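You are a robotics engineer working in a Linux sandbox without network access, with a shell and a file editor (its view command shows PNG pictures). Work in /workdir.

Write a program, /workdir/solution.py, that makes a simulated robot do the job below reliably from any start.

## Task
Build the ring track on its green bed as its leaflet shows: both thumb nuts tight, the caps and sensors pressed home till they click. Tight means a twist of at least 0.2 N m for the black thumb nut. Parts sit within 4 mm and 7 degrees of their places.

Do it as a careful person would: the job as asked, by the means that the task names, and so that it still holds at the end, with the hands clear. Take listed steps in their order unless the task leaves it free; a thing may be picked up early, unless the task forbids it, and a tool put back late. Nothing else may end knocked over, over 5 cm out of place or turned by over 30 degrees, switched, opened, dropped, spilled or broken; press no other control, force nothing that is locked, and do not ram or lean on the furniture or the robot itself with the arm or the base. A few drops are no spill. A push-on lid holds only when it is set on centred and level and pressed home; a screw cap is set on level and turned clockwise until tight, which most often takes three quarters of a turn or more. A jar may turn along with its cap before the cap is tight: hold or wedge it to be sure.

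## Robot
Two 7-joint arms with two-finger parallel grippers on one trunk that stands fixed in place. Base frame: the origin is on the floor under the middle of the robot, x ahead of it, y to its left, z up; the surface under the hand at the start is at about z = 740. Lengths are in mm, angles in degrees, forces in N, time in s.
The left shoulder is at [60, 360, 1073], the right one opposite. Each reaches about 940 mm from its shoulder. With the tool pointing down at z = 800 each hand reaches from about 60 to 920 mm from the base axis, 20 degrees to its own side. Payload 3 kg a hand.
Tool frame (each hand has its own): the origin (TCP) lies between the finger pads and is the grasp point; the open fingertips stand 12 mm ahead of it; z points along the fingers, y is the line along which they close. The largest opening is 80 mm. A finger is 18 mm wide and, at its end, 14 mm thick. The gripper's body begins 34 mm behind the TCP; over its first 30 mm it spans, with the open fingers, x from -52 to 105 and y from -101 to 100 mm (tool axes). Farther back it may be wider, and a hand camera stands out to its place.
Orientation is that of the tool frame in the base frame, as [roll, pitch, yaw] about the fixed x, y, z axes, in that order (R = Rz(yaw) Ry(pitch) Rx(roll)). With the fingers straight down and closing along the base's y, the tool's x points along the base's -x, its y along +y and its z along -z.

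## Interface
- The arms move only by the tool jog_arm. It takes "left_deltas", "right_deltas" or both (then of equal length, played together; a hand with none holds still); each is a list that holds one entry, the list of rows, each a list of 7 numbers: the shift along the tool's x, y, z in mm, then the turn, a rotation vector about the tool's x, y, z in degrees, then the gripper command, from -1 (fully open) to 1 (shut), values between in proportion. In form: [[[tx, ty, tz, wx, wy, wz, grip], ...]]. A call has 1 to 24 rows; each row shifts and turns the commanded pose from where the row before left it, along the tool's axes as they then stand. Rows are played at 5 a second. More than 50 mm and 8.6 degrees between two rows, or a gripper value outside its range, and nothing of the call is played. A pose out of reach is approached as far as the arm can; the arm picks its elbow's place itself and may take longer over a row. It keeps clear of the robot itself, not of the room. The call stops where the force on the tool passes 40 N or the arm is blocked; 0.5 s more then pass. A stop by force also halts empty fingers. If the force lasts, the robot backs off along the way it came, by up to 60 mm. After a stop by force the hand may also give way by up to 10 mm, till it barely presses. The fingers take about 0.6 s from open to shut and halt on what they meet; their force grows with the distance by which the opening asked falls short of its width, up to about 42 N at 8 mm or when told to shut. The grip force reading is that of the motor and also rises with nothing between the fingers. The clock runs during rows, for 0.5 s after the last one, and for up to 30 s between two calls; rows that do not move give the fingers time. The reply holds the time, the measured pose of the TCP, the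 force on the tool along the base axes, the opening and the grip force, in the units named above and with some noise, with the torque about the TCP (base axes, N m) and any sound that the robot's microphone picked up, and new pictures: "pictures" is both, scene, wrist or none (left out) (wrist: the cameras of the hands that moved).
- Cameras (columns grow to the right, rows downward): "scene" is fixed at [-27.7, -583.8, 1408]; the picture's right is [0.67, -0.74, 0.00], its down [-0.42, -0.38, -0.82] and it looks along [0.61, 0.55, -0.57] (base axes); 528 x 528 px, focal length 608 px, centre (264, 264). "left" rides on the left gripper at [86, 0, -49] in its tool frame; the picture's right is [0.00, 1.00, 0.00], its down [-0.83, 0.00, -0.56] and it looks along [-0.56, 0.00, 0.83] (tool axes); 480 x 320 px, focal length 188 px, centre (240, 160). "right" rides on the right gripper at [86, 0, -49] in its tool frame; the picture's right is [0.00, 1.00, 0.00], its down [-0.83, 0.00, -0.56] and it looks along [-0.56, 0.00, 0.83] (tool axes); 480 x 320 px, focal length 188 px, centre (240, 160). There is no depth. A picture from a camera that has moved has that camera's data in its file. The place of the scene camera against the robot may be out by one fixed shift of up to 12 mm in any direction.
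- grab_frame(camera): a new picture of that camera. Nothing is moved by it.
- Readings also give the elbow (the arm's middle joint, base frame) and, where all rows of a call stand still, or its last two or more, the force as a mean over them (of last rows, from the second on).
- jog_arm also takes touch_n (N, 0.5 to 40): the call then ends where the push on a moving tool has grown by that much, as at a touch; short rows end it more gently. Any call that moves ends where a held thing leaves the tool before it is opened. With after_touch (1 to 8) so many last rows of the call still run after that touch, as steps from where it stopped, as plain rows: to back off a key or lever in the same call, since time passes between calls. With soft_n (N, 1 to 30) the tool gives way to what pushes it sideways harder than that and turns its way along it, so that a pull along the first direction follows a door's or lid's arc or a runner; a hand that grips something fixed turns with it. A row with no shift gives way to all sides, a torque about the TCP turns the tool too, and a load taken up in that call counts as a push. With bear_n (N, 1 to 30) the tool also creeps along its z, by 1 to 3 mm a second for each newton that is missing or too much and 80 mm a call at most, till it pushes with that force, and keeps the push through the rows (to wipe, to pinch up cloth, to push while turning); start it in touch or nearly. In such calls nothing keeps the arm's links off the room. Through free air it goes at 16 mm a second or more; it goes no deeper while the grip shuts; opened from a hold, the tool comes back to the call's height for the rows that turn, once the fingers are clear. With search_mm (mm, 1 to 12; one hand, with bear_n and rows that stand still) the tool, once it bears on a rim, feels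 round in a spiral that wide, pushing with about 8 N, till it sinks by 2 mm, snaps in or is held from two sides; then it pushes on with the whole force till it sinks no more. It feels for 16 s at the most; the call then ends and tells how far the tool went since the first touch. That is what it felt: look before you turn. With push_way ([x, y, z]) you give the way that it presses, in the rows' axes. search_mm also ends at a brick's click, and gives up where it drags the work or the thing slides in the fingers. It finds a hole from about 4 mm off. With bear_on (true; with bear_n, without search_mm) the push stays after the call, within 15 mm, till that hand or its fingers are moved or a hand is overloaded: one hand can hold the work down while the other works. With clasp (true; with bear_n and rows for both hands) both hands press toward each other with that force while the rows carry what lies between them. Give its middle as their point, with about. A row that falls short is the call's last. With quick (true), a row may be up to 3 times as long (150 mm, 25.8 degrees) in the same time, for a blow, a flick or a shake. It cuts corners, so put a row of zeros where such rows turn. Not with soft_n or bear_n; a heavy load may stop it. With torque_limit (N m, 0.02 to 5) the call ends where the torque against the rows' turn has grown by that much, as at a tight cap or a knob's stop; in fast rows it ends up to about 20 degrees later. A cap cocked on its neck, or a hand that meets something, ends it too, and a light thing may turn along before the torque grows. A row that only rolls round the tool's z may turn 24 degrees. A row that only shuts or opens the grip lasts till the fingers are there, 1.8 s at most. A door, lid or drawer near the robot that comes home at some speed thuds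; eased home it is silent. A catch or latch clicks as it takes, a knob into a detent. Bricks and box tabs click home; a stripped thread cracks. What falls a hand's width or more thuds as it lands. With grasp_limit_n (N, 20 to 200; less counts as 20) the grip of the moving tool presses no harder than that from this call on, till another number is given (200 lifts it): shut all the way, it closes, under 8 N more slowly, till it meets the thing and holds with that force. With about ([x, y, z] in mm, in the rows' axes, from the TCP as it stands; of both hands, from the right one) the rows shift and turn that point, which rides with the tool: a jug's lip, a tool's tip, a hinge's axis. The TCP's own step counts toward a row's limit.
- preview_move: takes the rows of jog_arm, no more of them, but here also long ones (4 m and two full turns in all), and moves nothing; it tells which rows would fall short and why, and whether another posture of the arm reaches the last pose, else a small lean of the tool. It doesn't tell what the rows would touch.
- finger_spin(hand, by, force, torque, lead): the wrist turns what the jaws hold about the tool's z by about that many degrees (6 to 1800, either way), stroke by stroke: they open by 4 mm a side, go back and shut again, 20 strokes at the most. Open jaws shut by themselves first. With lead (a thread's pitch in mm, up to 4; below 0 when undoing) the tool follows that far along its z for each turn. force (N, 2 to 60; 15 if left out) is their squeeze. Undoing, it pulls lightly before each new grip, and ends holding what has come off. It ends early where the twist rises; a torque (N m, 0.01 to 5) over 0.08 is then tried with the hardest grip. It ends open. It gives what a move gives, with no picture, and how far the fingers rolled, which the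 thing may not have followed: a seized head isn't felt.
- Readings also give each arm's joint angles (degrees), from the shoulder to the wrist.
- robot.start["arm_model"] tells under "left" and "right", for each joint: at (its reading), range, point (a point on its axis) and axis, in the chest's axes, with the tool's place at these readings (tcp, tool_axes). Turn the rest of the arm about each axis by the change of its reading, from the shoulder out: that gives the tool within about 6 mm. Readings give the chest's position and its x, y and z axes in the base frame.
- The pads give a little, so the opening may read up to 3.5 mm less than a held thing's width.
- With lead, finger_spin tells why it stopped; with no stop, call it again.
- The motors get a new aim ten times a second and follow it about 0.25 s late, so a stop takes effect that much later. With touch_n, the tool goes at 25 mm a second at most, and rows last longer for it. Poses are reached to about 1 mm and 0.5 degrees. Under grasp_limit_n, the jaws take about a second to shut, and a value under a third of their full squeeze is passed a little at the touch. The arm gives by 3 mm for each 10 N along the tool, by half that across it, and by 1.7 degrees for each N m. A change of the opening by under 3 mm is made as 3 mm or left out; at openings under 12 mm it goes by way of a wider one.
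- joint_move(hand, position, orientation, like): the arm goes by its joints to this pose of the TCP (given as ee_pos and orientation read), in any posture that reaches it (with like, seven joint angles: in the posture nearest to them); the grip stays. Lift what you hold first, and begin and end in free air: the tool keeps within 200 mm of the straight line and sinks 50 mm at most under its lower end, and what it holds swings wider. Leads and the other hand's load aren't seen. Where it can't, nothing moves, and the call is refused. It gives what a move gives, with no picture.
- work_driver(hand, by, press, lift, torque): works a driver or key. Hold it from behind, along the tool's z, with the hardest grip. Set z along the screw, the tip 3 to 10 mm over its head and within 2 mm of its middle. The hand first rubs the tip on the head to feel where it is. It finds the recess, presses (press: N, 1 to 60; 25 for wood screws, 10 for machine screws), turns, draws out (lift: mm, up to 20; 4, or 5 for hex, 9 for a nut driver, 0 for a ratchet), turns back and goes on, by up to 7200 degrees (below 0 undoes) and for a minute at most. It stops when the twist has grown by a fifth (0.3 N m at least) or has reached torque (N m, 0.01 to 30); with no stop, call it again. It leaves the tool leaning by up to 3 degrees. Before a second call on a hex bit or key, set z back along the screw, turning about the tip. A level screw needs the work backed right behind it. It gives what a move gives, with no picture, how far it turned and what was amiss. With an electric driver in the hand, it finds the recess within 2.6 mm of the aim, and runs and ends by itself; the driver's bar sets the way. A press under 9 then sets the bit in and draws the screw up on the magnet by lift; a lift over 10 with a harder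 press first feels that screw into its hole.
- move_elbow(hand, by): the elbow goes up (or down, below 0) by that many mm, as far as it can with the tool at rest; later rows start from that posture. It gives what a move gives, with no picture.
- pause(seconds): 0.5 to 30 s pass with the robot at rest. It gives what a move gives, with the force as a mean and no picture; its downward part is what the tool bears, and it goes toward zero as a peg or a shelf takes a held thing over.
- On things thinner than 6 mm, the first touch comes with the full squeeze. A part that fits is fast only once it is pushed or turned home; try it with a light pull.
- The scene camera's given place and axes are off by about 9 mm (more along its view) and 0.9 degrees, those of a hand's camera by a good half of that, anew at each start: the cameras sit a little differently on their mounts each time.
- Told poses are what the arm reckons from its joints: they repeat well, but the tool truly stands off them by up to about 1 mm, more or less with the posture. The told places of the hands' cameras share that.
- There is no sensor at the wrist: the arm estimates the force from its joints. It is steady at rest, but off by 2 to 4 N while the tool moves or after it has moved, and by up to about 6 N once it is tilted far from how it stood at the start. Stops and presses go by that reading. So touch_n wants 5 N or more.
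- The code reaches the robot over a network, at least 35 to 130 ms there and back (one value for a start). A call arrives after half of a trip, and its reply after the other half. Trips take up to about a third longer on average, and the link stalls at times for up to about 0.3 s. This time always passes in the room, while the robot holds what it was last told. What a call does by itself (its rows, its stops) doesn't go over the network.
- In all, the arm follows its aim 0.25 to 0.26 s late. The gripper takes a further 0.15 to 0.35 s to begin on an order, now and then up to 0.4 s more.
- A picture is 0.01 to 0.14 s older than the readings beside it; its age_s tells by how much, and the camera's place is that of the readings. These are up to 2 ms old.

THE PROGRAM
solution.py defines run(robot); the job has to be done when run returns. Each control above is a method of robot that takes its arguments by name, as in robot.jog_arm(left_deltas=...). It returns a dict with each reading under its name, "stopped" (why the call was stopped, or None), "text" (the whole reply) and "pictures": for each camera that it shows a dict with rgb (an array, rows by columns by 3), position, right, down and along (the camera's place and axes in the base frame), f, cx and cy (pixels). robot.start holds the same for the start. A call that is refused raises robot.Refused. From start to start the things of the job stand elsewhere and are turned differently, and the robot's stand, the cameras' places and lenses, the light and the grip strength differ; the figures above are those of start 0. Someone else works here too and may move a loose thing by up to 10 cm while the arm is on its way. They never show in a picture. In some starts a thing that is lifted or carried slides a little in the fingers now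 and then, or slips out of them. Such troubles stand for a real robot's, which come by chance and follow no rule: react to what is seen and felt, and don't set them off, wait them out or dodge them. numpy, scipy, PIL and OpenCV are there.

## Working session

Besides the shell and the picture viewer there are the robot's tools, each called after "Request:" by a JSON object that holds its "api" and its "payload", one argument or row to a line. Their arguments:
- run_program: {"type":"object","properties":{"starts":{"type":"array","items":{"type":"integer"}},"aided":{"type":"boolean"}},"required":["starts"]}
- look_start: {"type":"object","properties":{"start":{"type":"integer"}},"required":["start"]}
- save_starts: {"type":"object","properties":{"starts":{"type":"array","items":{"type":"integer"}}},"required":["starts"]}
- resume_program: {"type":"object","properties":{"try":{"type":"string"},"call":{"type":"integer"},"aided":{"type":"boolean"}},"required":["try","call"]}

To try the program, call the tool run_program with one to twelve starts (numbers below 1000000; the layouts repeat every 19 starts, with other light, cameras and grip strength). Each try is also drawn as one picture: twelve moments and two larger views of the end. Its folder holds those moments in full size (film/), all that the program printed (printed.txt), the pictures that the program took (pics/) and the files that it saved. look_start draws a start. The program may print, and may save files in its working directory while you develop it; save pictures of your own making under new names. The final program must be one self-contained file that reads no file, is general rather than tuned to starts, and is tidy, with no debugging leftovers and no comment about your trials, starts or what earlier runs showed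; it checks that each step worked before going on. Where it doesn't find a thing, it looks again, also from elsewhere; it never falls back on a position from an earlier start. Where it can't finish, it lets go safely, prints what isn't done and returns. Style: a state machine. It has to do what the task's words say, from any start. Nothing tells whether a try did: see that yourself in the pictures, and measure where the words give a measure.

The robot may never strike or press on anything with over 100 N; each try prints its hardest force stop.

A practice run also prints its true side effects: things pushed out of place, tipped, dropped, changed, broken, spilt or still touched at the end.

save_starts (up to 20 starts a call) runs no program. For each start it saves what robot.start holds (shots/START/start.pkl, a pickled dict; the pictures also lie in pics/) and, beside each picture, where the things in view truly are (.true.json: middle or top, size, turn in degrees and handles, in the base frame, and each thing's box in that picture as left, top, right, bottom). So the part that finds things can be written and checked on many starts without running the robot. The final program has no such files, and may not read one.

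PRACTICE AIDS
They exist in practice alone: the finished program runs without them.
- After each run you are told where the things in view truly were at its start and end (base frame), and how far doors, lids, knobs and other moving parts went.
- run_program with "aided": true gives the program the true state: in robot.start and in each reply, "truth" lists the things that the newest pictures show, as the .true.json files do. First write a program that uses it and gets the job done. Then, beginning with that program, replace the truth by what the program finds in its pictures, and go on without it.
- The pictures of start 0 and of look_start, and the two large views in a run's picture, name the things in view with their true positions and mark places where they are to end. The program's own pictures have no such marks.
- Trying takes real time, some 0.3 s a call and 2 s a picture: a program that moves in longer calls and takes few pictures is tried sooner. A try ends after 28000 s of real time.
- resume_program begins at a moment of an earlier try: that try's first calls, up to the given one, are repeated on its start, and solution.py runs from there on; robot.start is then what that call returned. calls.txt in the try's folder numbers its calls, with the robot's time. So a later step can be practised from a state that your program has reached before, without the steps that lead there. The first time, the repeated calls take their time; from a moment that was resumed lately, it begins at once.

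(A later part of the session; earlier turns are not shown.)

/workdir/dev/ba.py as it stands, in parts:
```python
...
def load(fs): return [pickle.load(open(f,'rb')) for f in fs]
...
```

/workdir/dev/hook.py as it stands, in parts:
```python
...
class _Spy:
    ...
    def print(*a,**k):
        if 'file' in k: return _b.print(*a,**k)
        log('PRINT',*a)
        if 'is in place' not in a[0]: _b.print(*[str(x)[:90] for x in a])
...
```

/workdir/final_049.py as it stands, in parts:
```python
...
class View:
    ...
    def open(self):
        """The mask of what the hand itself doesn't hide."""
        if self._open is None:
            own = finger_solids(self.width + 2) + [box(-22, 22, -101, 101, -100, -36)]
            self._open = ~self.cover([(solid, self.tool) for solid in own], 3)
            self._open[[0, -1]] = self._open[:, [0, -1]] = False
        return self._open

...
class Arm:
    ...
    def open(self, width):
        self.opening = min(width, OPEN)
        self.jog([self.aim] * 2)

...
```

Request:
{"api": "resume_program", "payload": {
  "try": "049_start211",
  "call": 479,
  "aided": true
}}

```text
start 211: the program ran to its end; ended at 1209 s after 7 calls; force stops 0; side effects: rt eye0 is still touched; picture: runs/050_start211/film.png
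truly, at the start (base frame, mm): leaf spring middle [424.0, -36.0, 780.0], turned -90.0 degrees; leaf spring middle [472.0, -40.0, 780.0], turned -90.0 degrees; magnet coil middle [591.0, 55.0, 760.0], turned 154.0 degrees; balance weight middle [468.0, -103.0, 749.0], turned -162.0 degrees; balance weight middle [351.0, -117.0, 749.0], turned -76.0 degrees; track carrier middle [588.0, 296.0, 768.0], turned -61.0 degrees; ring chute middle [370.0, 118.0, 750.0], turned -123.0 degrees; cover rail middle [414.0, 350.0, 744.0], turned -157.0 degrees; end stop middle [573.0, -127.0, 747.0], turned -47.0 degrees; weight cap middle [552.0, -210.0, 746.0], turned -27.0 degrees; weight cap middle [417.0, -118.0, 746.0], turned 87.0 degrees; black thumb nut middle [701.0, -196.0, 749.0], turned 11.0 degrees; black thumb nut middle [429.0, -182.0, 749.0], turned -172.0 degrees; ring sensor middle [301.0, -168.0, 748.0], turned 49.0 degrees; ring sensor middle [375.0, -216.0, 748.0], turned 27.0 degrees; ring track leaflet middle [756.0, 140.0, 873.0], turned -90.0 degrees
truly, at the end (base frame, mm): leaf spring middle [494.0, 87.0, 797.0], turned -90.0 degrees; leaf spring middle [494.0, 193.0, 797.0], turned -90.0 degrees; magnet coil middle [494.0, 140.0, 780.0], turned -90.0 degrees; balance weight middle [494.0, 46.0, 769.0], turned -119.0 degrees; track carrier middle [495.0, 132.0, 843.0], turned -90.0 degrees; ring chute middle [495.0, 130.0, 854.0], turned -90.0 degrees; cover rail middle [494.0, 140.0, 858.0], turned -90.0 degrees; end stop middle [495.0, 33.0, 860.0], turned -90.0 degrees; weight cap middle [494.0, 46.0, 786.0], turned 33.0 degrees; black thumb nut middle [505.0, 96.0, 871.0], turned 38.0 degrees; ring sensor middle [487.0, 62.0, 879.0], turned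 -141.0 degrees; ring track leaflet middle [756.0, 140.0, 873.0], turned -90.0 degrees; roller cap middle [429.0, -267.0, 746.0], turned -90.0 degrees; bending roller middle [359.0, -277.0, 747.0], turned -90.0 degrees; wire former middle [534.0, -326.0, 751.0], turned -90.0 degrees; star nut middle [429.0, -332.0, 749.0], turned -90.0 degrees
['heard: pop']
right [489.3, 53.3, 878.1] [4.0, 1.1, -0.5] 23.5 None ['heard: pop'] [('cover rail', [495.0, 140.0, 858.0], 0, [853.0, 862.0]), ('ring sensor', [487.0, 61.0, 872.0], 0, [856.0, 889.0]), ('ring sensor', [486.0, 218.0, 871.0], 0, [855.0, 888.0])]
right [489.6, 54.3, 877.0] [3.9, -1.2, 5.9] 14.8 None [] [('cover rail', [495.0, 140.0, 858.0], 0, [854.0, 863.0]), ('ring sensor', [487.0, 62.0, 873.0], 2, [856.0, 889.0]), ('ring sensor', [486.0, 219.0, 871.0], 0, [855.0, 888.0])]
right [488.7, 54.5, 879.7] [2.8, 0.9, -1.1] 14.8 None [] [('cover rail', [494.0, 140.0, 858.0], 0, [853.0, 862.0]), ('ring sensor', [487.0, 62.0, 875.0], 1, [859.0, 892.0]), ('ring sensor', [486.0, 218.0, 871.0], 0, [855.0, 888.0])]
right [489.1, 55.0, 883.0] [5.0, 1.0, -0.9] 14.8 None [] [('cover rail', [494.0, 140.0, 858.0], 0, [853.0, 862.0]), ('ring sensor', [487.0, 62.0, 879.0], 1, [862.0, 895.0]), ('ring sensor', [486.0, 218.0, 871.0], 0, [855.0, 888.0])]
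```

```bash
cd /workdir && cp final_049.py solution.py; cat runs/*/log.txt | grep -o "heard: .*" | cut -c1-60 | sort | uniq -c | sort -rn | head -30; grep -l "heard:.*pop" runs/*/log.txt runs/*/printed.txt
```

```text
    308 heard: snap
     14 heard: thud
      5 heard: snap stops so far: 1, the hardest at 40 N
      4 heard: snap stopped in row 6 (left hand): it sank and bears 
      2 heard: thud stopped in row 5 (right hand): the held thing le
      2 heard: thud stopped in row 5 (left hand): the held thing lef
      2 heard: snap stops so far: 3, the hardest at 93 N
      1 heard: thud, thud
      1 heard: thud stops so far: 3, the hardest at 93 N stopped in 
      1 heard: thud stopped in row 6 (left hand): the held thing lef
      1 heard: thud stopped in row 14 (left hand): the held thing le
      1 heard: thud stopped in row 13 (right hand): the held thing l
      1 heard: thud stopped in row 12 (right hand): the held thing l
      1 heard: snap stops so far: 1, the hardest at 40 N stopped in 
      1 heard: pop
runs/019_start99/log.txt
runs/050_start211/printed.txt
```

```bash
cd /workdir && for f in $(grep -l "heard:.*pop" runs/*/log.txt | tail -8); do echo == $f; grep -v "   view" $f | grep -B4 -A2 "heard:.*pop" | cut -c1-200 | head -24; done
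```

```text
== runs/019_start99/log.txt
   #470 jog r t1670 [638.1  51.9 878.8] F [-0.2 -0.6  3.9] w 14.8 touch_n=6 stopped in row 11 (right hand): TOUCH
   #471 jog r t1673 [638.4  51.9 878.4] F [-1.4 -1.3 14.8] w 14.8 bear_n=15
   #472 jog r t1675 [638.8  51.7 876.9] F [-2.7 -2.3 22.2] w 14.5 bear_n=23
   #473 jog r t1677 [638.7  50.2 875.4] F [-2.7 -5.3 30.7] w 14.5 bear_n=30 heard: snap
   #474 jog r t1679 [639.2  51.4 877.5] F [0.9 1.  1.8] w 23.5 heard: pop
   #475 jog r t1681 [638.5  51.8 904.1] F [ 0.2 -0.5  2.4] w 23.5
STATE check right sensor call 475
```

```bash
cd /workdir && cat src/f_plan.py src/i_planner.py
```

```text
# ----------------------------------------------------------------------------------------------
# Grips and ways that keep clear of everything
# ----------------------------------------------------------------------------------------------

HAND_BODY = [Solid(block(66, 210, -105, 0).low, block(42, 204, -36, -35).high, None),
             block(66, 200, -152, -105), rod(94, -300, -110), box(-53, 0, -16, 16, -78, -43),
             block(28, 32, -13, 13).moved(shift(88, 0, -62) @ turn(y=-34)),
             block(60, 32, -6, 6).moved(shift(55, 0, -80) @ turn(y=-25))]
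TIP_GAP = 1.5
MOST_COST = 45.0


@functools.lru_cache
def hand_solids(opening):
    return finger_solids(opening) + HAND_BODY


class Obstacles:
    def __init__(self, things, table):
        self.bodies, self.table = bodies_of(things), table
        corners = [carry(pose, solid.corners) for solid, pose in self.bodies]
        self.low = np.array([points.min(0) for points in corners])
        self.high = np.array([points.max(0) for points in corners])

    def near(self, points, distance):
        near = (self.low < points.max(0) + distance) & (self.high > points.min(0) - distance)
        return itertools.compress(self.bodies, near.all(1))

    def clearance(self, solids, pose, enough=10.0):
        """How far the solids with that pose are from the nearest thing, up to enough."""
        least, back = enough, inv(pose)
        for solid in solids:
            corners = carry(pose, solid.corners)
            if solid in HAND_BODY:
                least = min(least, corners[:, 2].min() - self.table)
            for other, place in self.near(corners, least):
                between = back @ place
                least = min(least, solid.distance(carry(between, other.points)).min(),
                            other.distance(carry(inv(between), solid.points)).min())
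                if least < 0:
                    return least
        return least

    def crowding(self, tool, opening, way=UP):
        """The cost of the hand's nearness to things as it comes down that way to the pose."""
        least = 10.0
        for height in (0, 12, 30, 55, 85):
            least = self.clearance(hand_solids(opening), shift(*height * way) @ tool, least)
            if least < 1:
                return math.inf
        return 12 / least - 1.2

    def blindness(self, tool, mount):
        """The cost of what stands between the hand's camera and the space before its fingers."""
        eye = carry(tool, mount[:3, 3])
        points = 0.35 * eye + 0.65 * carry(tool, [(0, -8, 8), (0, 8, 8), (0, 0, 22)])
        hidden = [solid.hides(carry(inv(pose), eye), carry(inv(pose), points), 0)
                  for solid, pose in self.near(np.vstack([eye, points]), 0)]
        return 1.5 * np.any(hidden, 0).sum()

    def route(self, arm, start, goal, solids):
        """Corners of a low, clear way for a hand made of these solids, or None."""
        middle = (start[:3, 3] + goal[:3, 3]) / 2
        front = carry(arm.bed, (np.clip(carry(inv(arm.bed), middle)[0], -170, 400), -130, 0))
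        best = (0.0, None)
        for height in self.table + np.array([40, 55, 70, 90, 110, 130, 150, 170, 190, 215, 240]):
            first, last = (shift(z=max(height - pose[2, 3], 0)) @ pose for pose in (start, goal))
            wanted = max(min(self.clearance(solids, pose, 13) for pose in (first, last)) - 1, 4)
            ways = [[shift(*(point - pose[:3, 3])[:2], max(first[2, 3], last[2, 3]) - pose[2, 3]) @ pose]
                    for point in (middle, front) for pose in (first, last)]
            for via in [[]] + ways:
                least = wanted
                for pose in arm.path([first, *via, last], 7, 10):
                    least = self.clearance(solids, pose, least)
                    if least <= best[0]:
                        break
                if least >= wanted or least > best[0]:
                    best = (least, [first, *via, last, goal])
                if least >= wanted:
                    return best[1]
        return best[1]


@dataclass
class Plan:
    """A way to take a thing and put it somewhere.

    twin says how the thing's frame is taken, and grip is the tool's pose in that frame; the open
    fingers come down turned from it by skew. goal is where that frame goes in the bed's, from the
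    side that way points to. A plan that drags only rests the fingertips on the thing."""
    cost: float
    thing: Thing
    grip: np.ndarray
    width: float
    skew: float
    arm: Arm = None
    twin: np.ndarray = None
    opening: float = None
    goal: np.ndarray = None
    way: np.ndarray = None
    drags: bool = False

    def __post_init__(self):
        self.first_grip = self.grip

    @property
    def edge_on(self):
        """Whether the thing is a plate held by its faces, of which the camera sees only the edge."""
        return self.width < 6

    @property
    def pick(self):
        tool = self.thing.pose @ self.twin @ self.grip
        return shift(*tool[:3, 3]) @ turn(z=self.skew) @ shift(*-tool[:3, 3]) @ tool

    def place(self, height=0.0):
        return self.arm.bed @ shift(*height * self.way) @ self.goal @ self.grip

    @property
    def loaded_hand(self):
        load = [solid.moved(inv(self.grip)) for solid in self.thing.kind.shape.bodies]
        return hand_solids(round(self.width)) + load

    def aimed(self, goals, obstacles, limit=MOST_COST):
        """This plan with the cheapest of the goals, or None."""
        tools = self.arm.bed @ np.reshape(goals.poses, (-1, 4, 4)) @ self.grip
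        leans = np.degrees(np.arccos(np.clip(-tools[:, 2, 2], -1, 1)))
        costs = self.cost + goals.costs + (leans / 28) ** 2
        costs += (tools[:, 0, 0] + 1) / 2 + 5 * np.maximum(-tools[:, 2, 0], 0)
        allowed = (leans < goals.lean) & (np.abs(tools[:, 2, 1]) < 0.35) & (costs < limit)
        way = self.arm.bed[:3, :3] @ goals.way
        best = cheapest([(costs[i] + self.arm.strain(tools[i]), i) for i in np.flatnonzero(allowed)],
                        lambda i: (obstacles.crowding(tools[i], round(self.width + 8), way)
                                   + obstacles.blindness(tools[i], self.arm.camera.mount)), limit)
        return best and replace(self, cost=best[0], goal=goals.poses[best[1]], way=goals.way)


@dataclass
class Goals:
    """Poses in the bed's frame, the side they are come to from, the hand's most lean, and costs."""
    poses: list
    way: np.ndarray
    lean: float
    costs: np.ndarray = 0.0


def cheapest(options, extra, limit):
    """Of (cost, option) pairs, the cheapest once a slow extra cost is added; None over the limit."""
    best = None
    for cost, option in sorted(options, key=by_first):
        if cost >= limit:
            break
        cost += extra(option)
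        if cost < limit:
            best, limit = (cost, option), cost
    return best


def cheapest_plan(plans):
    return min(filter(None, plans), key=lambda plan: plan.cost, default=None)


def grips_of(thing, rough):
    """Plans that hold only a grip on a thing as it lies, each with the twins that it suits.

    Rough grips may also be off the middle, shallow or skew, but for those that a plate would
    slide out of."""
    kind, groups, floor = thing.kind, {}, thing.corners[:, 2].min()
    own = Obstacles([Thing(kind, UPRIGHT)], -math.inf)
    manners = list(itertools.product((0, 15, -15, 30, -30), (0, 6, -6), (0, 3.5),
                                     (0,) if kind.long else (0, 18, -18, 38, -38)) if rough else
                   itertools.product((0, 10, -10, 20, -20, 30, -30, 38, -38, 45, -45), [0], [0], [0]))
    pinches = [*kind.pinches, *kind.handles]
    for twin, (index, (pinch, width, cost)) in itertools.product(kind.twins, enumerate(pinches)):
        frame = thing.pose @ twin @ pinch
        if abs(frame[2, 1]) > (0.14 if kind.round else 0.5):
            continue
        upward = round(math.degrees(math.atan2(frame[2, 0], frame[2, 2])) / 5) * 5
        for (lean, off, shallow, skew), flip in itertools.product(manners, (0, 180)):
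            mid_across = abs(pinch[2, 3] - kind.shape.middle[2]) < 1 and width < kind.shape.radius
            if kind.plate and (shallow or skew and (lean or not mid_across)):
                continue
            key = (index, upward % 360, lean, off, shallow, skew, flip)
            if key not in groups:
                tool = frame @ turn(y=upward) @ shift(x=off) @ turn(y=lean) @ DOWN @ turn(z=flip)
                tips = min(carry(tool, solid.corners)[:, 2].min() for solid in hand_solids(width)[:4])
                grip = inv(thing.pose @ twin) @ shift(z=max(floor + TIP_GAP - tips, 0) + shallow) @ tool
                total = cost + (abs(lean) + abs(skew)) / 10 + abs(off) / 4 + shallow / 2
                fits = own.clearance(HAND_BODY, grip) > 4.5
                groups[key] = (Plan(total if fits else math.inf, thing, grip, width, skew), [],
                               index < len(kind.pinches) and not rough)
            groups[key][1].append(twin)
    return sorted(groups.values(), key=lambda group: group[0].cost)


def touches_of(thing, ahead):
    """Plans that only rest the fingertips on top of a thing, to drag it that way."""
    kind, width = thing.kind, 6
    top = (carry(thing.pose, kind.shape.solids[0].corners) if kind.long else thing.corners)[:, 2].max()
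    x, y, _ = thing.middle + 0.65 * kind.shape.radius * kind.long * ahead
    fingers = np.vstack([solid.corners for solid in finger_solids(width)])
    for yaw, lean in itertools.product(range(0, 360, 30), (0, 15, -15, 30, -30, 42, -42)):
        tool = turn(z=yaw) @ DOWN @ turn(y=lean)
        tips = carry(tool, fingers)
        tips = tips[tips[:, 2] < tips[:, 2].min() + 0.5].mean(0)
        grip = inv(thing.pose) @ shift(*((x, y, top) - tips)) @ tool
        cost = abs(lean) / 10 + tool[0, 0] + 1
        yield Plan(cost, thing, grip, width, 0, twin=UPRIGHT, opening=width, way=UP, drags=True)


class Picker:
    """The ways to take one thing, each worked out when it is first asked for."""

    def __init__(self, thing, arms, obstacles, rough=False):
        self.obstacles, self.taken = obstacles, {}
        self.options = list(itertools.product(grips_of(thing, rough), arms))

    def crowding(self, plan):
        jams = plan.skew and self.obstacles.clearance(hand_solids(round(plan.width)), plan.pick, 1) < 0
        return math.inf if jams else self.obstacles.crowding(plan.pick, plan.opening)

    def take(self, index):
        if index not in self.taken:
            (grip, twins, _), arm = self.options[index]
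            plans, span = [], grip.width + abs(grip.skew) / 3
            for twin in twins:
                plan = replace(grip, arm=arm, twin=twin, opening=min(round(span + 14), OPEN))
                cost = grip.cost + 0.5 * arm.parked + arm.strain(plan.pick) + (plan.pick[0, 0] + 1) / 4
                cost += 15 * (plan.edge_on and plan.thing.strayed)
                plans += [(cost, plan), (cost + 2, replace(plan, opening=min(round(span + 6.5), OPEN)))]
            best = cheapest(plans, self.crowding, MOST_COST)
            self.taken[index] = best and replace(best[1], cost=best[0])
        return self.taken[index]

    def first(self, limit=MOST_COST):
        """Some way to take the thing for less than the limit, or None."""
        plans = (self.take(i) for i, ((grip, _, _), _) in enumerate(self.options) if grip.cost < limit)
        return next((plan for plan in plans if plan and plan.cost < limit), None)

    def plan(self, goals, exact=False):
        """The cheapest plan to bring the thing to one of the goals, or None."""
        best, limit = None, MOST_COST
        for index, ((grip, _, is_exact), _) in enumerate(self.options):
            if grip.cost >= limit or not goals.poses:
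                break
            steepest = -(np.array(goals.poses) @ grip.grip)[:, 2, 2].min()
            if (is_exact or not exact) and steepest > math.cos(math.radians(goals.lean)):
                plan = self.take(index) and self.take(index).aimed(goals, self.obstacles, limit)
                if plan:
                    best, limit = plan, plan.cost
        return best


# ----------------------------------------------------------------------------------------------
# Deciding what to move next
# ----------------------------------------------------------------------------------------------

# A part that is let go tipped by this much sinks onto its face; a plate is never left on its edge.
TIPS = [UPRIGHT, turn(y=15), turn(y=-15), turn(x=15), turn(x=-15)]
EASY = 8


class Planner:
    def __init__(self, world, arms, steps):
        self.world, self.arms, self.steps = world, arms, steps
        self.vetted = set()

    def obstacles_at(self, step, *without):
        """What will be in the way by the time of a step."""
        earlier = [other for other in self.steps[:self.steps.index(step)] if not other.done]
        used = [thing for other in earlier if other.kind is not step.kind
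                for thing in self.world.stock(other.kind)]
        built = [Thing(other.kind, self.world.bed @ other.place) for other in earlier]
        return self.world.obstacles(*without, *used, more=built)

    def steps_for(self, thing):
        return [step for step in self.steps if step.kind is thing.kind and not step.done]

    def parts_for(self, step):
        """The parts that may serve for a step: one that has come to lie on the work goes first."""
        stock = self.world.stock(step.kind)
        work = [thing for thing in self.world.fast if thing.kind.pinches or thing.kind.name == "bed"]
        return [thing for thing in stock if propped(thing, work, 2)] or stock

    def place(self, step):
        """A plan to bring a part straight to the step's place, or None."""
        pickers = (Picker(thing, self.arms, self.world.obstacles(thing)) for thing in self.parts_for(step))
        return cheapest_plan(picker.plan(step.goals, exact=True) for picker in pickers)

    def goals_on(self, thing, spot, way_up, outlook=True):
        """The ways to lay a thing down there. With outlook, each costs what its next move will."""
        kind, poses, costs = thing.kind, [], []
        tips = [tip for tip in TIPS if not kind.plate or abs((tip @ way_up)[2, 0]) > 0.2]
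        for rest in self.world.rests(thing, spot, way_up):
            cost = self.cost_from(thing, rest, way_up) if outlook else 0
            for tip, twin in itertools.product(tips, kind.twins):
                poses.append(kind.lying(rest, tip @ way_up) @ twin)
                costs.append(cost + 10 * (tip is not UPRIGHT))
        return Goals(poses, UP, 48, np.array(costs))

    def cost_from(self, thing, rest, way_up):
        kind, step = thing.kind, self.steps_for(thing)[0]
        laid = Thing(kind, self.world.bed @ kind.lying(rest, way_up))
        if laid.face_down:
            return 0 if thing.face_down else math.inf
        picker = Picker(laid, self.arms, self.obstacles_at(step, thing))
        plan = picker.plan(step.goals, exact=True)
        nearer = list(itertools.takewhile(lambda other: other is not way_up, kind.ways_up))
        if all(kind.tilt_between(other, thing.pose) > 10 for other in nearer):
            for other in nearer:
                plan = plan or picker.plan(self.goals_on(thing, rest, other, outlook=False))
        return plan.cost / 2 if plan else math.inf

    def shift(self, thing):
        """A plan to lay a thing on a free spot, as near to its usual way up as can be, or None."""
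        for rough in (False, True):
            picker = Picker(thing, self.arms, self.world.obstacles(thing), rough)
            if not picker.first():
                continue
            for way_up, spot in itertools.product(thing.kind.ways_up, self.world.free_spots(thing)):
                plan = (picker.plan(self.goals_on(thing, spot, way_up, outlook=False))
                        and picker.plan(self.goals_on(thing, spot, way_up)))
                if plan:
                    return plan
        return None

    def lay_down(self, plan):
        """The plan for a part in the hand, changed so that it goes to a free spot; or None."""
        thing, obstacles = plan.thing, self.world.obstacles(plan.thing)
        plans = (replace(plan, cost=0).aimed(self.goals_on(thing, spot, way_up, outlook=False), obstacles)
                 for way_up, spot in itertools.product(thing.kind.ways_up, self.world.free_spots(thing)))
        return next(filter(None, plans), None)

    def hand_over(self, plan):
        """Where the hands meet to pass a face-down part between them, and the other hand's plan."""
        taker = next(arm for arm in self.arms if arm is not plan.arm)
        x, _, z = carry(self.world.bed, (0, -110, 250))
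        meeting = min((shift(x, 0, z) @ turn(x=-90 * taker.outward) @ spin for spin in spins(180)),
                      key=lambda pose: (pose @ plan.grip)[0, 0])
        held_at = plan.grip[0, 3]
        beside = -math.copysign(max(45 - abs(held_at), 0), held_at)
        grip = min((shift(beside, 0, 11) @ DOWN @ spin for spin in spins(180)),
                   key=lambda grip: (meeting @ grip)[0, 0])
        return meeting, replace(plan, arm=taker, grip=grip)

    def free(self, thing, waiting=()):
        """A plan to shift a thing, or a neighbour that keeps the hand from it, or to drag it; or None."""
        plan = self.shift(thing)
        if plan or len(waiting) > 1:
            return plan
        bare = self.world.obstacles(*(set(self.world.loose) - set(waiting)))
        wish = Picker(thing, self.arms, bare).first() or Picker(thing, self.arms, bare, rough=True).first()
        return (wish and self.clear(wish.pick, wish.opening, (*waiting, thing))
                or self.drag(thing, EASY) or self.drag(thing, MOST_COST))

    def drag(self, thing, ease):
        """A plan to draw a thing along the table till it is that easy to take, or None."""
        kind, bed, obstacles = thing.kind, self.world.bed, self.world.obstacles(thing)
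        perched = thing.corners[:, 2].min() > self.world.table + 5
        if perched or Picker(thing, self.arms, obstacles).first(ease):
            return None
        room = min(obstacles.clearance(kind.shape.bodies, thing.pose), 4) - 1
        first = heading((thing.pose if kind.long else bed)[:3, 0])
        for distance, yaw in itertools.product((40, 70, 100, 150), range(0, 360, 180 if kind.long else 45)):
            ahead = turn(z=first + yaw)[:3, 0]
            way = [shift(*by * ahead) for by in range(0, distance + 1, 10)]
            drawn = Thing(kind, way[-1] @ thing.pose)
            clear = all(obstacles.clearance(kind.shape.bodies, by @ thing.pose) > room for by in way)
            if clear and self.world.on_bench(drawn) and Picker(drawn, self.arms, obstacles).first(ease):
                plan = self.touch(thing, self.arms, way)
                if plan:
                    return plan
        return None

    def touch(self, thing, arms, way):
        """A plan to rest the fingertips on a thing and go through these shifts with it, or None."""
        obstacles, goal = self.world.obstacles(thing), inv(self.world.bed) @ way[-1] @ thing.pose
        plans = (replace(plan, arm=arm, goal=goal)
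                 for plan in touches_of(thing, unit(way[-1][:3, 3])) for arm in arms)
        best = cheapest([(plan.cost + plan.arm.strain(plan.pick) + plan.arm.strain(plan.place()), plan)
                         for plan in plans],
                        lambda plan: max(obstacles.crowding(by @ plan.pick, plan.opening)
                                         for by in way[::3] + way[-1:]), MOST_COST)

    def clear(self, tool, opening, waiting):
        """A plan to take a loose thing out of the way of a hand with that pose, or None."""
        near = [(Obstacles([thing], -math.inf).crowding(tool, opening), thing)
                for thing in self.world.loose if thing not in waiting]
        near.sort(key=by_first, reverse=True)
        self.world.kept = self.world.kept[-3:] + [Thing(fixture("hand", Shape(hand_solids(opening))), tool)]
        return next(filter(None, (self.free(thing, waiting) for cost, thing in near if cost > 1)), None)

    def will_be_walled_in(self, thing):
        if np.greater(np.abs(carry(inv(self.world.bed), thing.middle)[:2]), (230, 180)).any():
            return False
        now = Picker(thing, self.arms, self.world.obstacles(*self.world.loose))
        later = Picker(thing, self.arms, self.obstacles_at(self.steps_for(thing)[-1], *self.world.loose))
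        return not later.first(EASY) and (now.first(EASY) or not later.first(EASY + 6))

    def make_room(self, step):
        """A plan to move a part that would be hard to take by the time it is needed, or None."""
        for thing in self.world.loose:
            if thing.kind is not step.kind and thing not in self.vetted:
                plan = self.will_be_walled_in(thing) and self.free(thing)
                if plan:
                    return plan
                self.vetted.add(thing)
        return None

    def prepare(self, step):
        """A plan that brings the step nearer when its part can't go straight to its place."""
        stock, bare = self.parts_for(step), self.world.obstacles(*self.world.loose)
        for thing in stock:
            wish = Picker(thing, self.arms, bare).plan(step.goals, exact=True)
            plan = wish and (self.clear(wish.place(), wish.opening, [thing])
                             or self.clear(wish.pick, wish.opening, [thing])) or self.free(thing)
            if plan:
                return plan
        handy = Thing(step.kind, self.world.bed @ step.kind.lying(shift(y=-130), step.kind.ways_up[0]))
        wish = Picker(handy, self.arms, bare).plan(step.goals, exact=True)
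        return wish and self.clear(wish.place(), wish.opening, stock)
```

```bash
cd /workdir && for f in runs/048_start19[1-4]/log.txt; do grep -v "   view" $f | grep -B2 -A2 "heard:.*snap" | tail -12 | cut -c1-110; done
```

```text
--
seat [526.1 170.5 877.6] shift [0. 0. 0.]
   #455 jog r t1178 [527.2 170.1 878.5] F [ 0.  -2.8  2.8] w 14.3 touch_n=6 stopped in row 14 (right hand): TO
   #456 jog r t1180 [527.  169.3 877.5] F [-0.3 -0.3 15.8] w 14.3 bear_n=15 heard: snap
   #457 jog r t1182 [526.9 169.3 877.6] F [-0.1 -1.3  2.4] w 23.4
   #458 jog r t1184 [526.9 166.8 911.5] F [ 0.3 -0.6  1.4] w 23.4
--
seat [535.6   1.2 879. ] shift [ 0.3 -0.2 -0. ]
   #504 jog l t1280 [535.9   1.1 880.9] F [0.8 0.8 1. ] w 14.7 touch_n=6 stopped in row 13 (left hand): TOUCH
   #505 jog l t1282 [536.1   1.5 879.8] F [-1.3 -2.9 16.5] w 14.7 bear_n=15 heard: snap
   #506 jog l t1284 [536.1   1.5 879.8] F [-0.3  0.9  0.8] w 23.8
   #507 jog l t1286 [536.4   4.9 913.1] F [-0.4  2.1 -0.9] w 23.8
--
seat [490.7 225.4 878.2] shift [ 0.8 -0.8  0. ]
   #415 jog l t1074 [490.5 225.2 881.1] F [-1.  -1.4 -0.3] w 14.4 touch_n=6 stopped in row 11 (left hand): TOU
   #416 jog l t1076 [491.3 225.3 879.9] F [-3.   5.6 13.2] w 14.4 bear_n=15 heard: snap
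   #417 jog l t1078 [491.3 225.3 879.9] F [ 0.  -1.1 -0.9] w 23.4
   #418 jog l t1080 [489.9 222.2 915.7] F [-1.5 -1.5 -0.6] w 23.4
--
   #441 jog l t1120 [490.2  68.3 878.5] F [-0.8 -1.4  0.8] w 14.6 touch_n=6 stopped in row 14 (left hand): TOU
   #442 jog l t1122 [490.1  69.1 878.3] F [-1.3 -4.9 13.7] w 14.6 bear_n=15
   #443 jog l t1124 [489.9  69.5 877.3] F [-1.5 -6.4 19.8] w 14.6 bear_n=23 heard: snap
   #444 jog l t1126 [489.9  68.9 877.5] F [-0.4 -1.1 -0.1] w 23.8
   #445 jog l t1128 [489.6  71.7 910.7] F [-0.9 -1.  -1.3] w 23.8
--
   #470 jog l t1141 [640.2 225.7 884. ] F [ 0.7 -1.   1. ] w 14.6 touch_n=6 stopped in row 13 (left hand): TOU
   #471 jog l t1143 [640.7 224.9 883.5] F [ 0.1  4.4 14.5] w 14.6 bear_n=15
   #472 jog l t1146 [640.7 225.4 882.4] F [-2.9  8.5 20.9] w 14.6 bear_n=23 heard: snap
   #473 jog l t1148 [640.6 225.4 882.5] F [1.2 0.6 0. ] w 23.6
   #474 jog l t1149 [639.8 221.3 914.8] F [ 1.3  0.5 -2.1] w 23.6
--
seat [638.7  51.6 878.6] shift [-0.4 -0.1  0. ]
   #527 jog r t1267 [638.9  51.2 879.2] F [ 0.2 -1.1 -0.6] w 14.9 touch_n=6 stopped in row 13 (right hand): TO
   #528 jog r t1270 [639.7  53.1 878.5] F [-4.8 -6.  14.2] w 14.9 bear_n=15 heard: snap
   #529 jog r t1272 [640.4  53.4 878.3] F [ 0.3  0.2 -1.4] w 23.9
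   #530 jog r t1273 [639.4  54.8 911.7] F [-0.7 -0.1 -0.4] w 23.9
--
seat [626.5 218.4 878.5] shift [-1.  -0.4  0. ]
   #527 jog r t1247 [626.1 218.4 878.2] F [2.2 0.5 1.8] w 14.8 touch_n=6
   #528 jog r t1250 [625.7 218.  877.2] F [ 3.1  5.1 14. ] w 14.8 bear_n=15 heard: snap
   #529 jog r t1251 [625.7 218.  877.3] F [ 1.9 -0.7 -1.6] w 23.8
   #530 jog r t1253 [626.1 213.1 906.6] F [ 0.7  0.9 -2.2] w 23.8
--
   #551 jog r t1287 [637.7  51.6 878.5] F [-0.9  0.   0.3] w 14.7 touch_n=6 stopped in row 14 (right hand): TO
   #552 jog r t1289 [638.9  52.8 878.1] F [-2.5 -4.4 12.5] w 14.7 bear_n=15
   #553 jog r t1291 [638.7  53.4 877.5] F [-3.1 -6.  21. ] w 14.7 bear_n=23 heard: snap
   #554 jog r t1293 [639.2  53.8 877.4] F [ 0.1 -1.3  0.5] w 23.7
   #555 jog r t1295 [637.8  56.8 907.8] F [ 0.2  1.  -1.6] w 23.7
```

```bash
cd /workdir && cat > solution.py <<'EOF'
import numpy as np
from scipy.spatial.transform import Rotation
def run(robot):
    r=robot.start; side='right'
    def show(n,r):
        print(n,r['t'],r[side+'_ee_pos'],r[side+'_orientation'],r[side+'_ft_force'],r[side+'_grip_width'],r[side+'_joint angles'],[l[:150] for l in r['text'].split('\n') if l and not l.startswith(('left','right','chest','t:','pic','truth'))and '.png' not in l])
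    show('start',r)
    R=Rotation.from_euler('xyz',r[side+'_orientation'],True).as_matrix()
    J=lambda rows,**k: robot.jog_arm(**{side+'_deltas':[rows]},pictures='none',**k)
    show('pause',robot.pause(seconds=.5))
    show('pause',robot.pause(seconds=1))
    show('still',J([[0,0,0,0,0,0,1]]*2))
    show('open',J([[0,0,0,0,0,0,.41]]*2))
    show('still',J([[0,0,0,0,0,0,.41]]*2))
    for i in range(3): show('up10',J([[*(R.T@[0,0,10]),0,0,0,.41]]))
    show('still',J([[0,0,0,0,0,0,.41]]*4))
EOF
```

```text
(no output)
```

Request:
{"api": "resume_program", "payload": {
  "try": "049_start211",
  "call": 478,
  "aided": true
}}

```text
start 211: the program ran to its end; ended at 1208 s after 9 calls; force stops 0; side effects: none; picture: runs/051_start211/film.png
truly, at the start (base frame, mm): leaf spring middle [424.0, -36.0, 780.0], turned -90.0 degrees; leaf spring middle [472.0, -40.0, 780.0], turned -90.0 degrees; magnet coil middle [591.0, 55.0, 760.0], turned 154.0 degrees; balance weight middle [468.0, -103.0, 749.0], turned -162.0 degrees; balance weight middle [351.0, -117.0, 749.0], turned -76.0 degrees; track carrier middle [588.0, 296.0, 768.0], turned -61.0 degrees; ring chute middle [370.0, 118.0, 750.0], turned -123.0 degrees; cover rail middle [414.0, 350.0, 744.0], turned -157.0 degrees; end stop middle [573.0, -127.0, 747.0], turned -47.0 degrees; weight cap middle [552.0, -210.0, 746.0], turned -27.0 degrees; weight cap middle [417.0, -118.0, 746.0], turned 87.0 degrees; black thumb nut middle [701.0, -196.0, 749.0], turned 11.0 degrees; black thumb nut middle [429.0, -182.0, 749.0], turned -172.0 degrees; ring sensor middle [301.0, -168.0, 748.0], turned 49.0 degrees; ring sensor middle [375.0, -216.0, 748.0], turned 27.0 degrees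; ring track leaflet middle [756.0, 140.0, 873.0], turned -90.0 degrees
truly, at the end (base frame, mm): leaf spring middle [494.0, 87.0, 797.0], turned -90.0 degrees; leaf spring middle [494.0, 193.0, 797.0], turned -90.0 degrees; magnet coil middle [494.0, 140.0, 780.0], turned -90.0 degrees; balance weight middle [494.0, 46.0, 769.0], turned -119.0 degrees; track carrier middle [495.0, 132.0, 843.0], turned -90.0 degrees; ring chute middle [495.0, 130.0, 854.0], turned -90.0 degrees; cover rail middle [495.0, 140.0, 858.0], turned -90.0 degrees; end stop middle [495.0, 33.0, 860.0], turned -90.0 degrees; weight cap middle [494.0, 46.0, 786.0], turned 33.0 degrees; black thumb nut middle [505.0, 96.0, 871.0], turned 38.0 degrees; ring sensor middle [487.0, 61.0, 871.0], turned -141.0 degrees; ring track leaflet middle [756.0, 140.0, 873.0], turned -90.0 degrees; roller cap middle [429.0, -267.0, 746.0], turned -90.0 degrees; bending roller middle [359.0, -277.0, 747.0], turned -90.0 degrees; wire former middle [534.0, -326.0, 751.0], turned -90.0 degrees; star nut middle [429.0, -332.0, 749.0], turned -90.0 degrees
start 1197.5 [489.3, 53.6, 877.0] [-179.7, 52.0, -74.3] [2.7, -3.4, 13.6] 14.5 [-29.0, 54.0, 65.9, 128.0, 14.5, 16.5, -98.4] ['heard: snap']
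pause 1198.6 [489.3, 53.6, 877.0] [-179.7, 52.0, -74.3] [2.7, -3.3, 13.9] 14.5 [-29.0, 54.0, 65.9, 128.0, 14.5, 16.5, -98.4] []
pause 1200.2 [489.3, 53.6, 877.0] [-179.7, 52.0, -74.3] [2.7, -3.3, 13.6] 14.5 [-29.0, 54.0, 65.9, 128.0, 14.5, 16.5, -98.4] []
still 1201.2 [489.3, 53.6, 877.0] [-179.7, 52.0, -74.3] [2.8, -3.4, 13.7] 14.5 [-29.0, 54.0, 65.9, 128.0, 14.5, 16.5, -98.4] []
open 1202.8 [489.2, 53.2, 877.1] [-179.8, 52.0, -74.4] [3.9, 0.7, -0.5] 23.5 [-29.1, 53.9, 66.0, 128.1, 14.4, 16.4, -98.3] []
still 1203.8 [489.2, 53.2, 877.1] [-179.8, 52.0, -74.5] [3.9, 0.7, -0.5] 23.5 [-29.1, 53.9, 66.0, 128.1, 14.4, 16.5, -98.3] []
up10 1204.6 [489.1, 55.6, 881.2] [-179.8, 51.9, -74.4] [4.0, 0.1, -1.4] 23.5 [-29.0, 53.5, 66.3, 128.1, 14.6, 16.6, -97.9] []
up10 1205.4 [489.0, 55.1, 890.9] [-179.8, 51.9, -74.5] [4.3, 0.0, -1.5] 23.5 [-29.8, 52.5, 67.4, 128.4, 14.8, 17.3, -97.1] []
up10 1206.2 [489.1, 55.3, 901.7] [-179.8, 51.9, -74.5] [5.8, 0.3, -1.7] 23.5 [-30.7, 51.4, 68.5, 128.6, 15.0, 18.0, -96.4] []
still 1207.6 [489.1, 55.4, 901.6] [-179.8, 52.0, -74.4] [5.6, 0.3, -1.6] 23.5 [-30.7, 51.5, 68.5, 128.6, 15.0, 18.0, -96.4] []
```

```bash
cd /workdir && cp final_049.py solution.py; python - <<'EOF'
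import glob,json,cv2,numpy as np
fs=sorted(glob.glob('runs/049_start210/pics/*.json'))[-24:]; ims=[]
for f in fs:
    j=json.load(open(f)); print(f.split('/')[-1],{k:j[k] for k in j if k in('position','along','t')})
    im=cv2.imread(f[:-4]+'png')[::-1,::-1].copy(); cv2.putText(im,f.split('/')[-1],(5,15),0,.5,(0,0,255)); ims.append(cv2.resize(im,(400,267)))
cv2.imwrite('v/a.png',np.vstack([np.hstack(ims[i:i+4]) for i in range(4,20,4)]))
EOF
sed -n 436,476p runs/049_start210/calls.txt | tr '\n' ';'
```

```text
480_right.json {'position': [543.6, -102.5, 983.1], 'along': [-0.0017, 0.5616, -0.8274]}
485_right.json {'position': [584.7, -286.0, 928.8], 'along': [-0.0635, -0.1803, -0.9816]}
487_right.json {'position': [583.9, -286.8, 884.4], 'along': [-0.0612, -0.1739, -0.9829]}
491_right.json {'position': [583.9, -286.0, 888.7], 'along': [-0.0606, -0.1748, -0.9827]}
494_right.json {'position': [433.0, 194.1, 883.1], 'along': [0.9497, -0.244, -0.1964]}
496_right.json {'position': [432.1, 194.4, 870.5], 'along': [0.9497, -0.2439, -0.1962]}
502_right.json {'position': [433.2, 189.0, 883.5], 'along': [0.946, -0.2527, -0.2032]}
506_right.json {'position': [433.1, 189.1, 908.8], 'along': [0.9458, -0.2531, -0.2035]}
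512_left.json {'position': [417.6, 282.1, 863.5], 'along': [0.4326, -0.5452, -0.7181]}
514_left.json {'position': [417.8, 282.3, 818.3], 'along': [0.4326, -0.5452, -0.7181]}
518_left.json {'position': [417.3, 282.8, 823.1], 'along': [0.435, -0.541, -0.7199]}
520_left.json {'position': [363.4, 339.7, 841.7], 'along': [0.4905, 0.0013, -0.8714]}
527_left.json {'position': [336.2, 399.9, 969.4], 'along': [0.5623, 0.0072, -0.8269]}
529_left.json {'position': [337.1, 280.3, 969.5], 'along': [0.565, -0.0017, -0.825]}
531_left.json {'position': [426.6, 339.8, 968.7], 'along': [0.5641, 0.0022, -0.8257]}
537_left.json {'position': [438.2, 445.5, 830.9], 'along': [0.0059, -0.8985, -0.439]}
539_left.json {'position': [439.2, 446.2, 785.8], 'along': [-0.0033, -0.9017, -0.4324]}
543_left.json {'position': [439.2, 445.8, 790.2], 'along': [-0.0031, -0.9018, -0.4324]}
547_left.json {'position': [480.0, 275.9, 922.5], 'along': [0.0012, -0.4321, -0.9018]}
549_left.json {'position': [536.0, 4.3, 1004.8], 'along': [-0.0042, 0.4196, -0.9078]}
551_left.json {'position': [535.6, 3.5, 991.4], 'along': [-0.0067, 0.4303, -0.9026]}
557_left.json {'position': [535.6, 7.6, 1006.5], 'along': [0.0009, 0.432, -0.9019]}
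560_left.json {'position': [535.5, 7.4, 1032.0], 'along': [0.0012, 0.4318, -0.902]}
562_left.json {'position': [317.2, 89.8, 969.4], 'along': [0.5599, 0.0017, -0.8286]}
436 1162.3 s jog_arm;437 1165.4 s jog_arm;438 1166.7 s jog_arm;439 1168.1 s jog_arm;440 1168.9 s jog_arm;441 1174.8 s jog_arm;442 1177.7 s jog_arm;443 1178.5 s jog_arm;444 1180.2 s jog_arm;445 1181.0 s jog_arm;446 1185.0 s jog_arm;447 1187.2 s jog_arm;448 1189.3 s jog_arm;449 1191.1 s jog_arm;450 1192.7 s jog_arm;451 1193.4 s jog_arm;452 1194.8 s jog_arm;453 1196.3 s jog_arm;454 1197.1 s jog_arm;455 1208.3 s jog_arm;456 1208.4 s preview_move;457 1208.4 s preview_move;458 1213.0 s jog_arm;459 1214.0 s jog_arm;460 1214.7 s jog_arm;461 1216.4 s jog_arm;462 1217.2 s jog_arm;463 1220.5 s jog_arm;464 1222.4 s jog_arm;465 1223.7 s jog_arm;466 1224.5 s jog_arm;467 1227.5 s jog_arm;468 1228.2 s jog_arm;469 1233.3 s jog_arm;470 1234.9 s jog_arm;471 1236.4 s jog_arm;472 1241.8 s jog_arm;473 1243.7 s joint_move;474 1247.3 s jog_arm;475 1248.0 s jog_arm;476 1249.6 s jog_arm;
```

View /workdir/v/a.png

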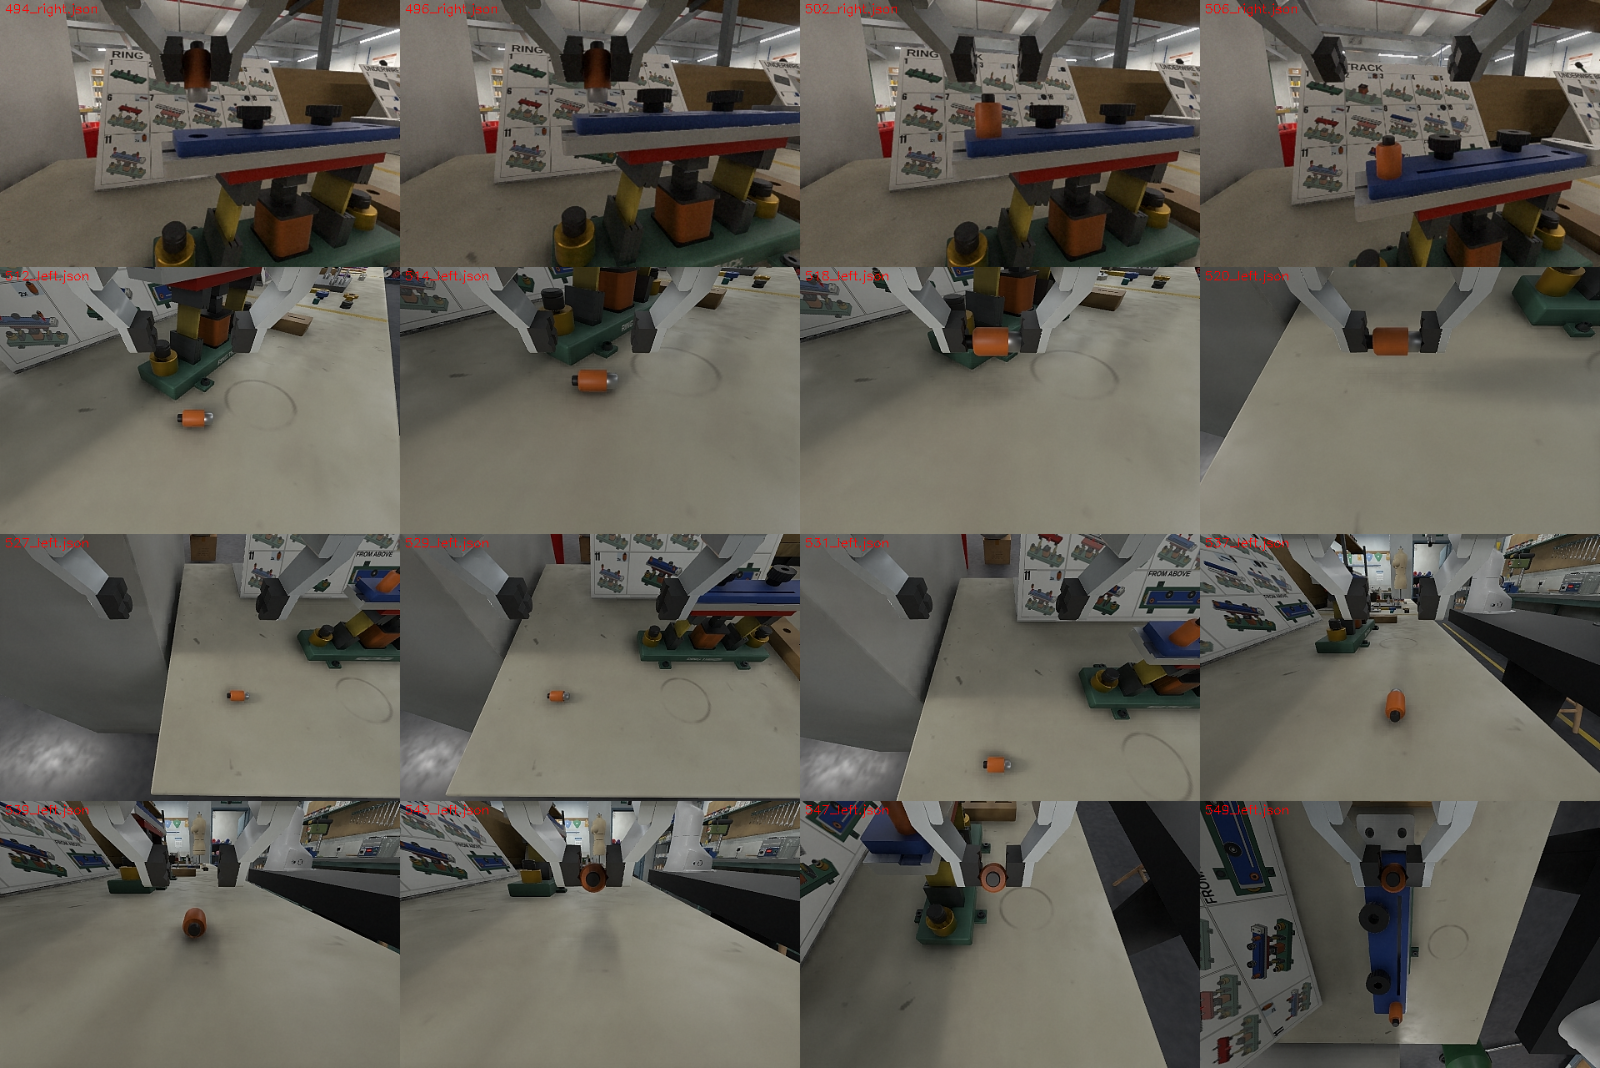

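```bash
cd /workdir && cat > solution.py <<'EOF'
import numpy as np, pickle
from scipy.spatial.transform import Rotation
def run(robot):
    r=robot.start
    print('\n'.join(l[:200] for l in r['text'].split('\n') if not l.startswith(('right','chest','truth'))))
    print(r.get('arm_model',{}).get('left'))
    robot.grab_frame(camera='scene'); robot.grab_frame(camera='right')
EOF
```

```text
(no output)
```

Request:
{"api": "resume_program", "payload": {
  "try": "049_start210",
  "call": 491,
  "aided": false
}}

```text
start 210: the program ran to its end; ended at 1274 s after 2 calls; force stops 1, the hardest at 40 N; side effects: rt eye1 is still touched; rt eye0 is still touched; picture: runs/052_start210/film.png
truly, at the start (base frame, mm): leaf spring middle [474.0, -86.0, 780.0], turned -90.0 degrees; leaf spring middle [522.0, -90.0, 780.0], turned -90.0 degrees; magnet coil middle [389.0, -122.0, 760.0], turned -140.0 degrees; balance weight middle [391.0, 33.0, 749.0], turned 88.0 degrees; balance weight middle [486.0, 94.0, 749.0], turned -127.0 degrees; track carrier middle [565.0, 230.0, 768.0], turned 170.0 degrees; ring chute middle [574.0, 332.0, 750.0], turned 2.0 degrees; cover rail middle [484.0, 398.0, 744.0], turned -179.0 degrees; end stop middle [585.0, -160.0, 747.0], turned 21.0 degrees; weight cap middle [520.0, -51.0, 746.0], turned -16.0 degrees; weight cap middle [487.0, -186.0, 746.0], turned -126.0 degrees; black thumb nut middle [466.0, -19.0, 749.0], turned 86.0 degrees; black thumb nut middle [638.0, 14.0, 749.0], turned 49.0 degrees; ring sensor middle [592.0, -269.0, 748.0], turned -109.0 degrees; ring sensor middle [500.0, 195.0, 748.0], turned 176.0 degrees; roller cap middle [479.0, -317.0, 746.0], turned -90.0 degrees
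truly, at the end (base frame, mm): leaf spring middle [544.0, 37.0, 797.0], turned -90.0 degrees; leaf spring middle [544.0, 143.0, 797.0], turned -90.0 degrees; magnet coil middle [544.0, 90.0, 780.0], turned -90.0 degrees; balance weight middle [544.0, 184.0, 769.0], turned -177.0 degrees; balance weight middle [544.0, -4.0, 769.0], turned 14.0 degrees; track carrier middle [544.0, 82.0, 843.0], turned -90.0 degrees; ring chute middle [544.0, 80.0, 854.0], turned -90.0 degrees; cover rail middle [544.0, 89.0, 858.0], turned -90.0 degrees; end stop middle [544.0, -17.0, 860.0], turned 90.0 degrees; weight cap middle [544.0, -4.0, 786.0], turned -32.0 degrees; weight cap middle [544.0, 184.0, 786.0], turned -83.0 degrees; black thumb nut middle [554.0, 46.0, 871.0], turned 113.0 degrees; black thumb nut middle [554.0, 118.0, 871.0], turned -57.0 degrees; ring sensor middle [537.0, 167.0, 871.0], turned 164.0 degrees; ring sensor middle [482.0, 198.0, 831.0], turned -4.0 degrees; wire clamp middle [409.0, -387.0, 748.0], turned -90.0 degrees
t: 1273.4
left_ee_pos: [480.8, 199.7, 842.1]
left_orientation: [179.9, -8.4, 90.1]
left_ft_force: [-0.9, 3.0, -0.2]
left_moment: [-0.08, 0.02, 0.16]
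left_grip_width: 14.6
left_finger_force: 44.8
left_joint angles: [49.6, 11.9, -26.3, 144.8, -5.2, 27.8, -61.6]
left_elbow: [177.0, 279.0, 1366.8]
left joints allow a turn about the tool's z of: [150.0, -230.0]
stops so far: 1, the hardest at 40 N
stopped in row 12 (left hand): the force on the tool passed its limit at 40 N (the readings are from after the stop); the commanded pose is now the measured one
{'at': [1.33, -12.33, 5.62, 132.7, 1.39, 59.71, 6.15], 'range': [[-164.0, 164.0], [-99.0, 99.0], [-164.0, 164.0], [6.0, 174.0], [-164.0, 164.0], [-33.0, 179.0], [-209.0, 119.0]], 'point': [[60.0, 360.0, 0.0], [60.0, 360.0, 0.0], [-7.5, 361.6, 308.7], [72.5, 351.6, 326.2], [443.1, 309.9, 202.9], [443.1, 309.9, 202.9], [530.3, 300.5, 95.7]], 'axis': [[0.0, 0.0, -1.0], [0.0233, 0.9997, 0.0], [0.2135, -0.005, -0.9769], [0.1188, 0.9927, 0.0209], [-0.8574, 0.092, 0.5063], [0.1066, 0.9943, -0.0001], [0.0024, -0.0002, 1.0]], 'slides': [False, False, False, False, False, False, False], 'tcp': [530.1, 300.5, -4.3], 'tool_axes': [[-1.0, -0.0005, 0.0024], [-0.0005, 1.0, 0.0002], [-0.0024, 0.0002, -1.0]]}
```

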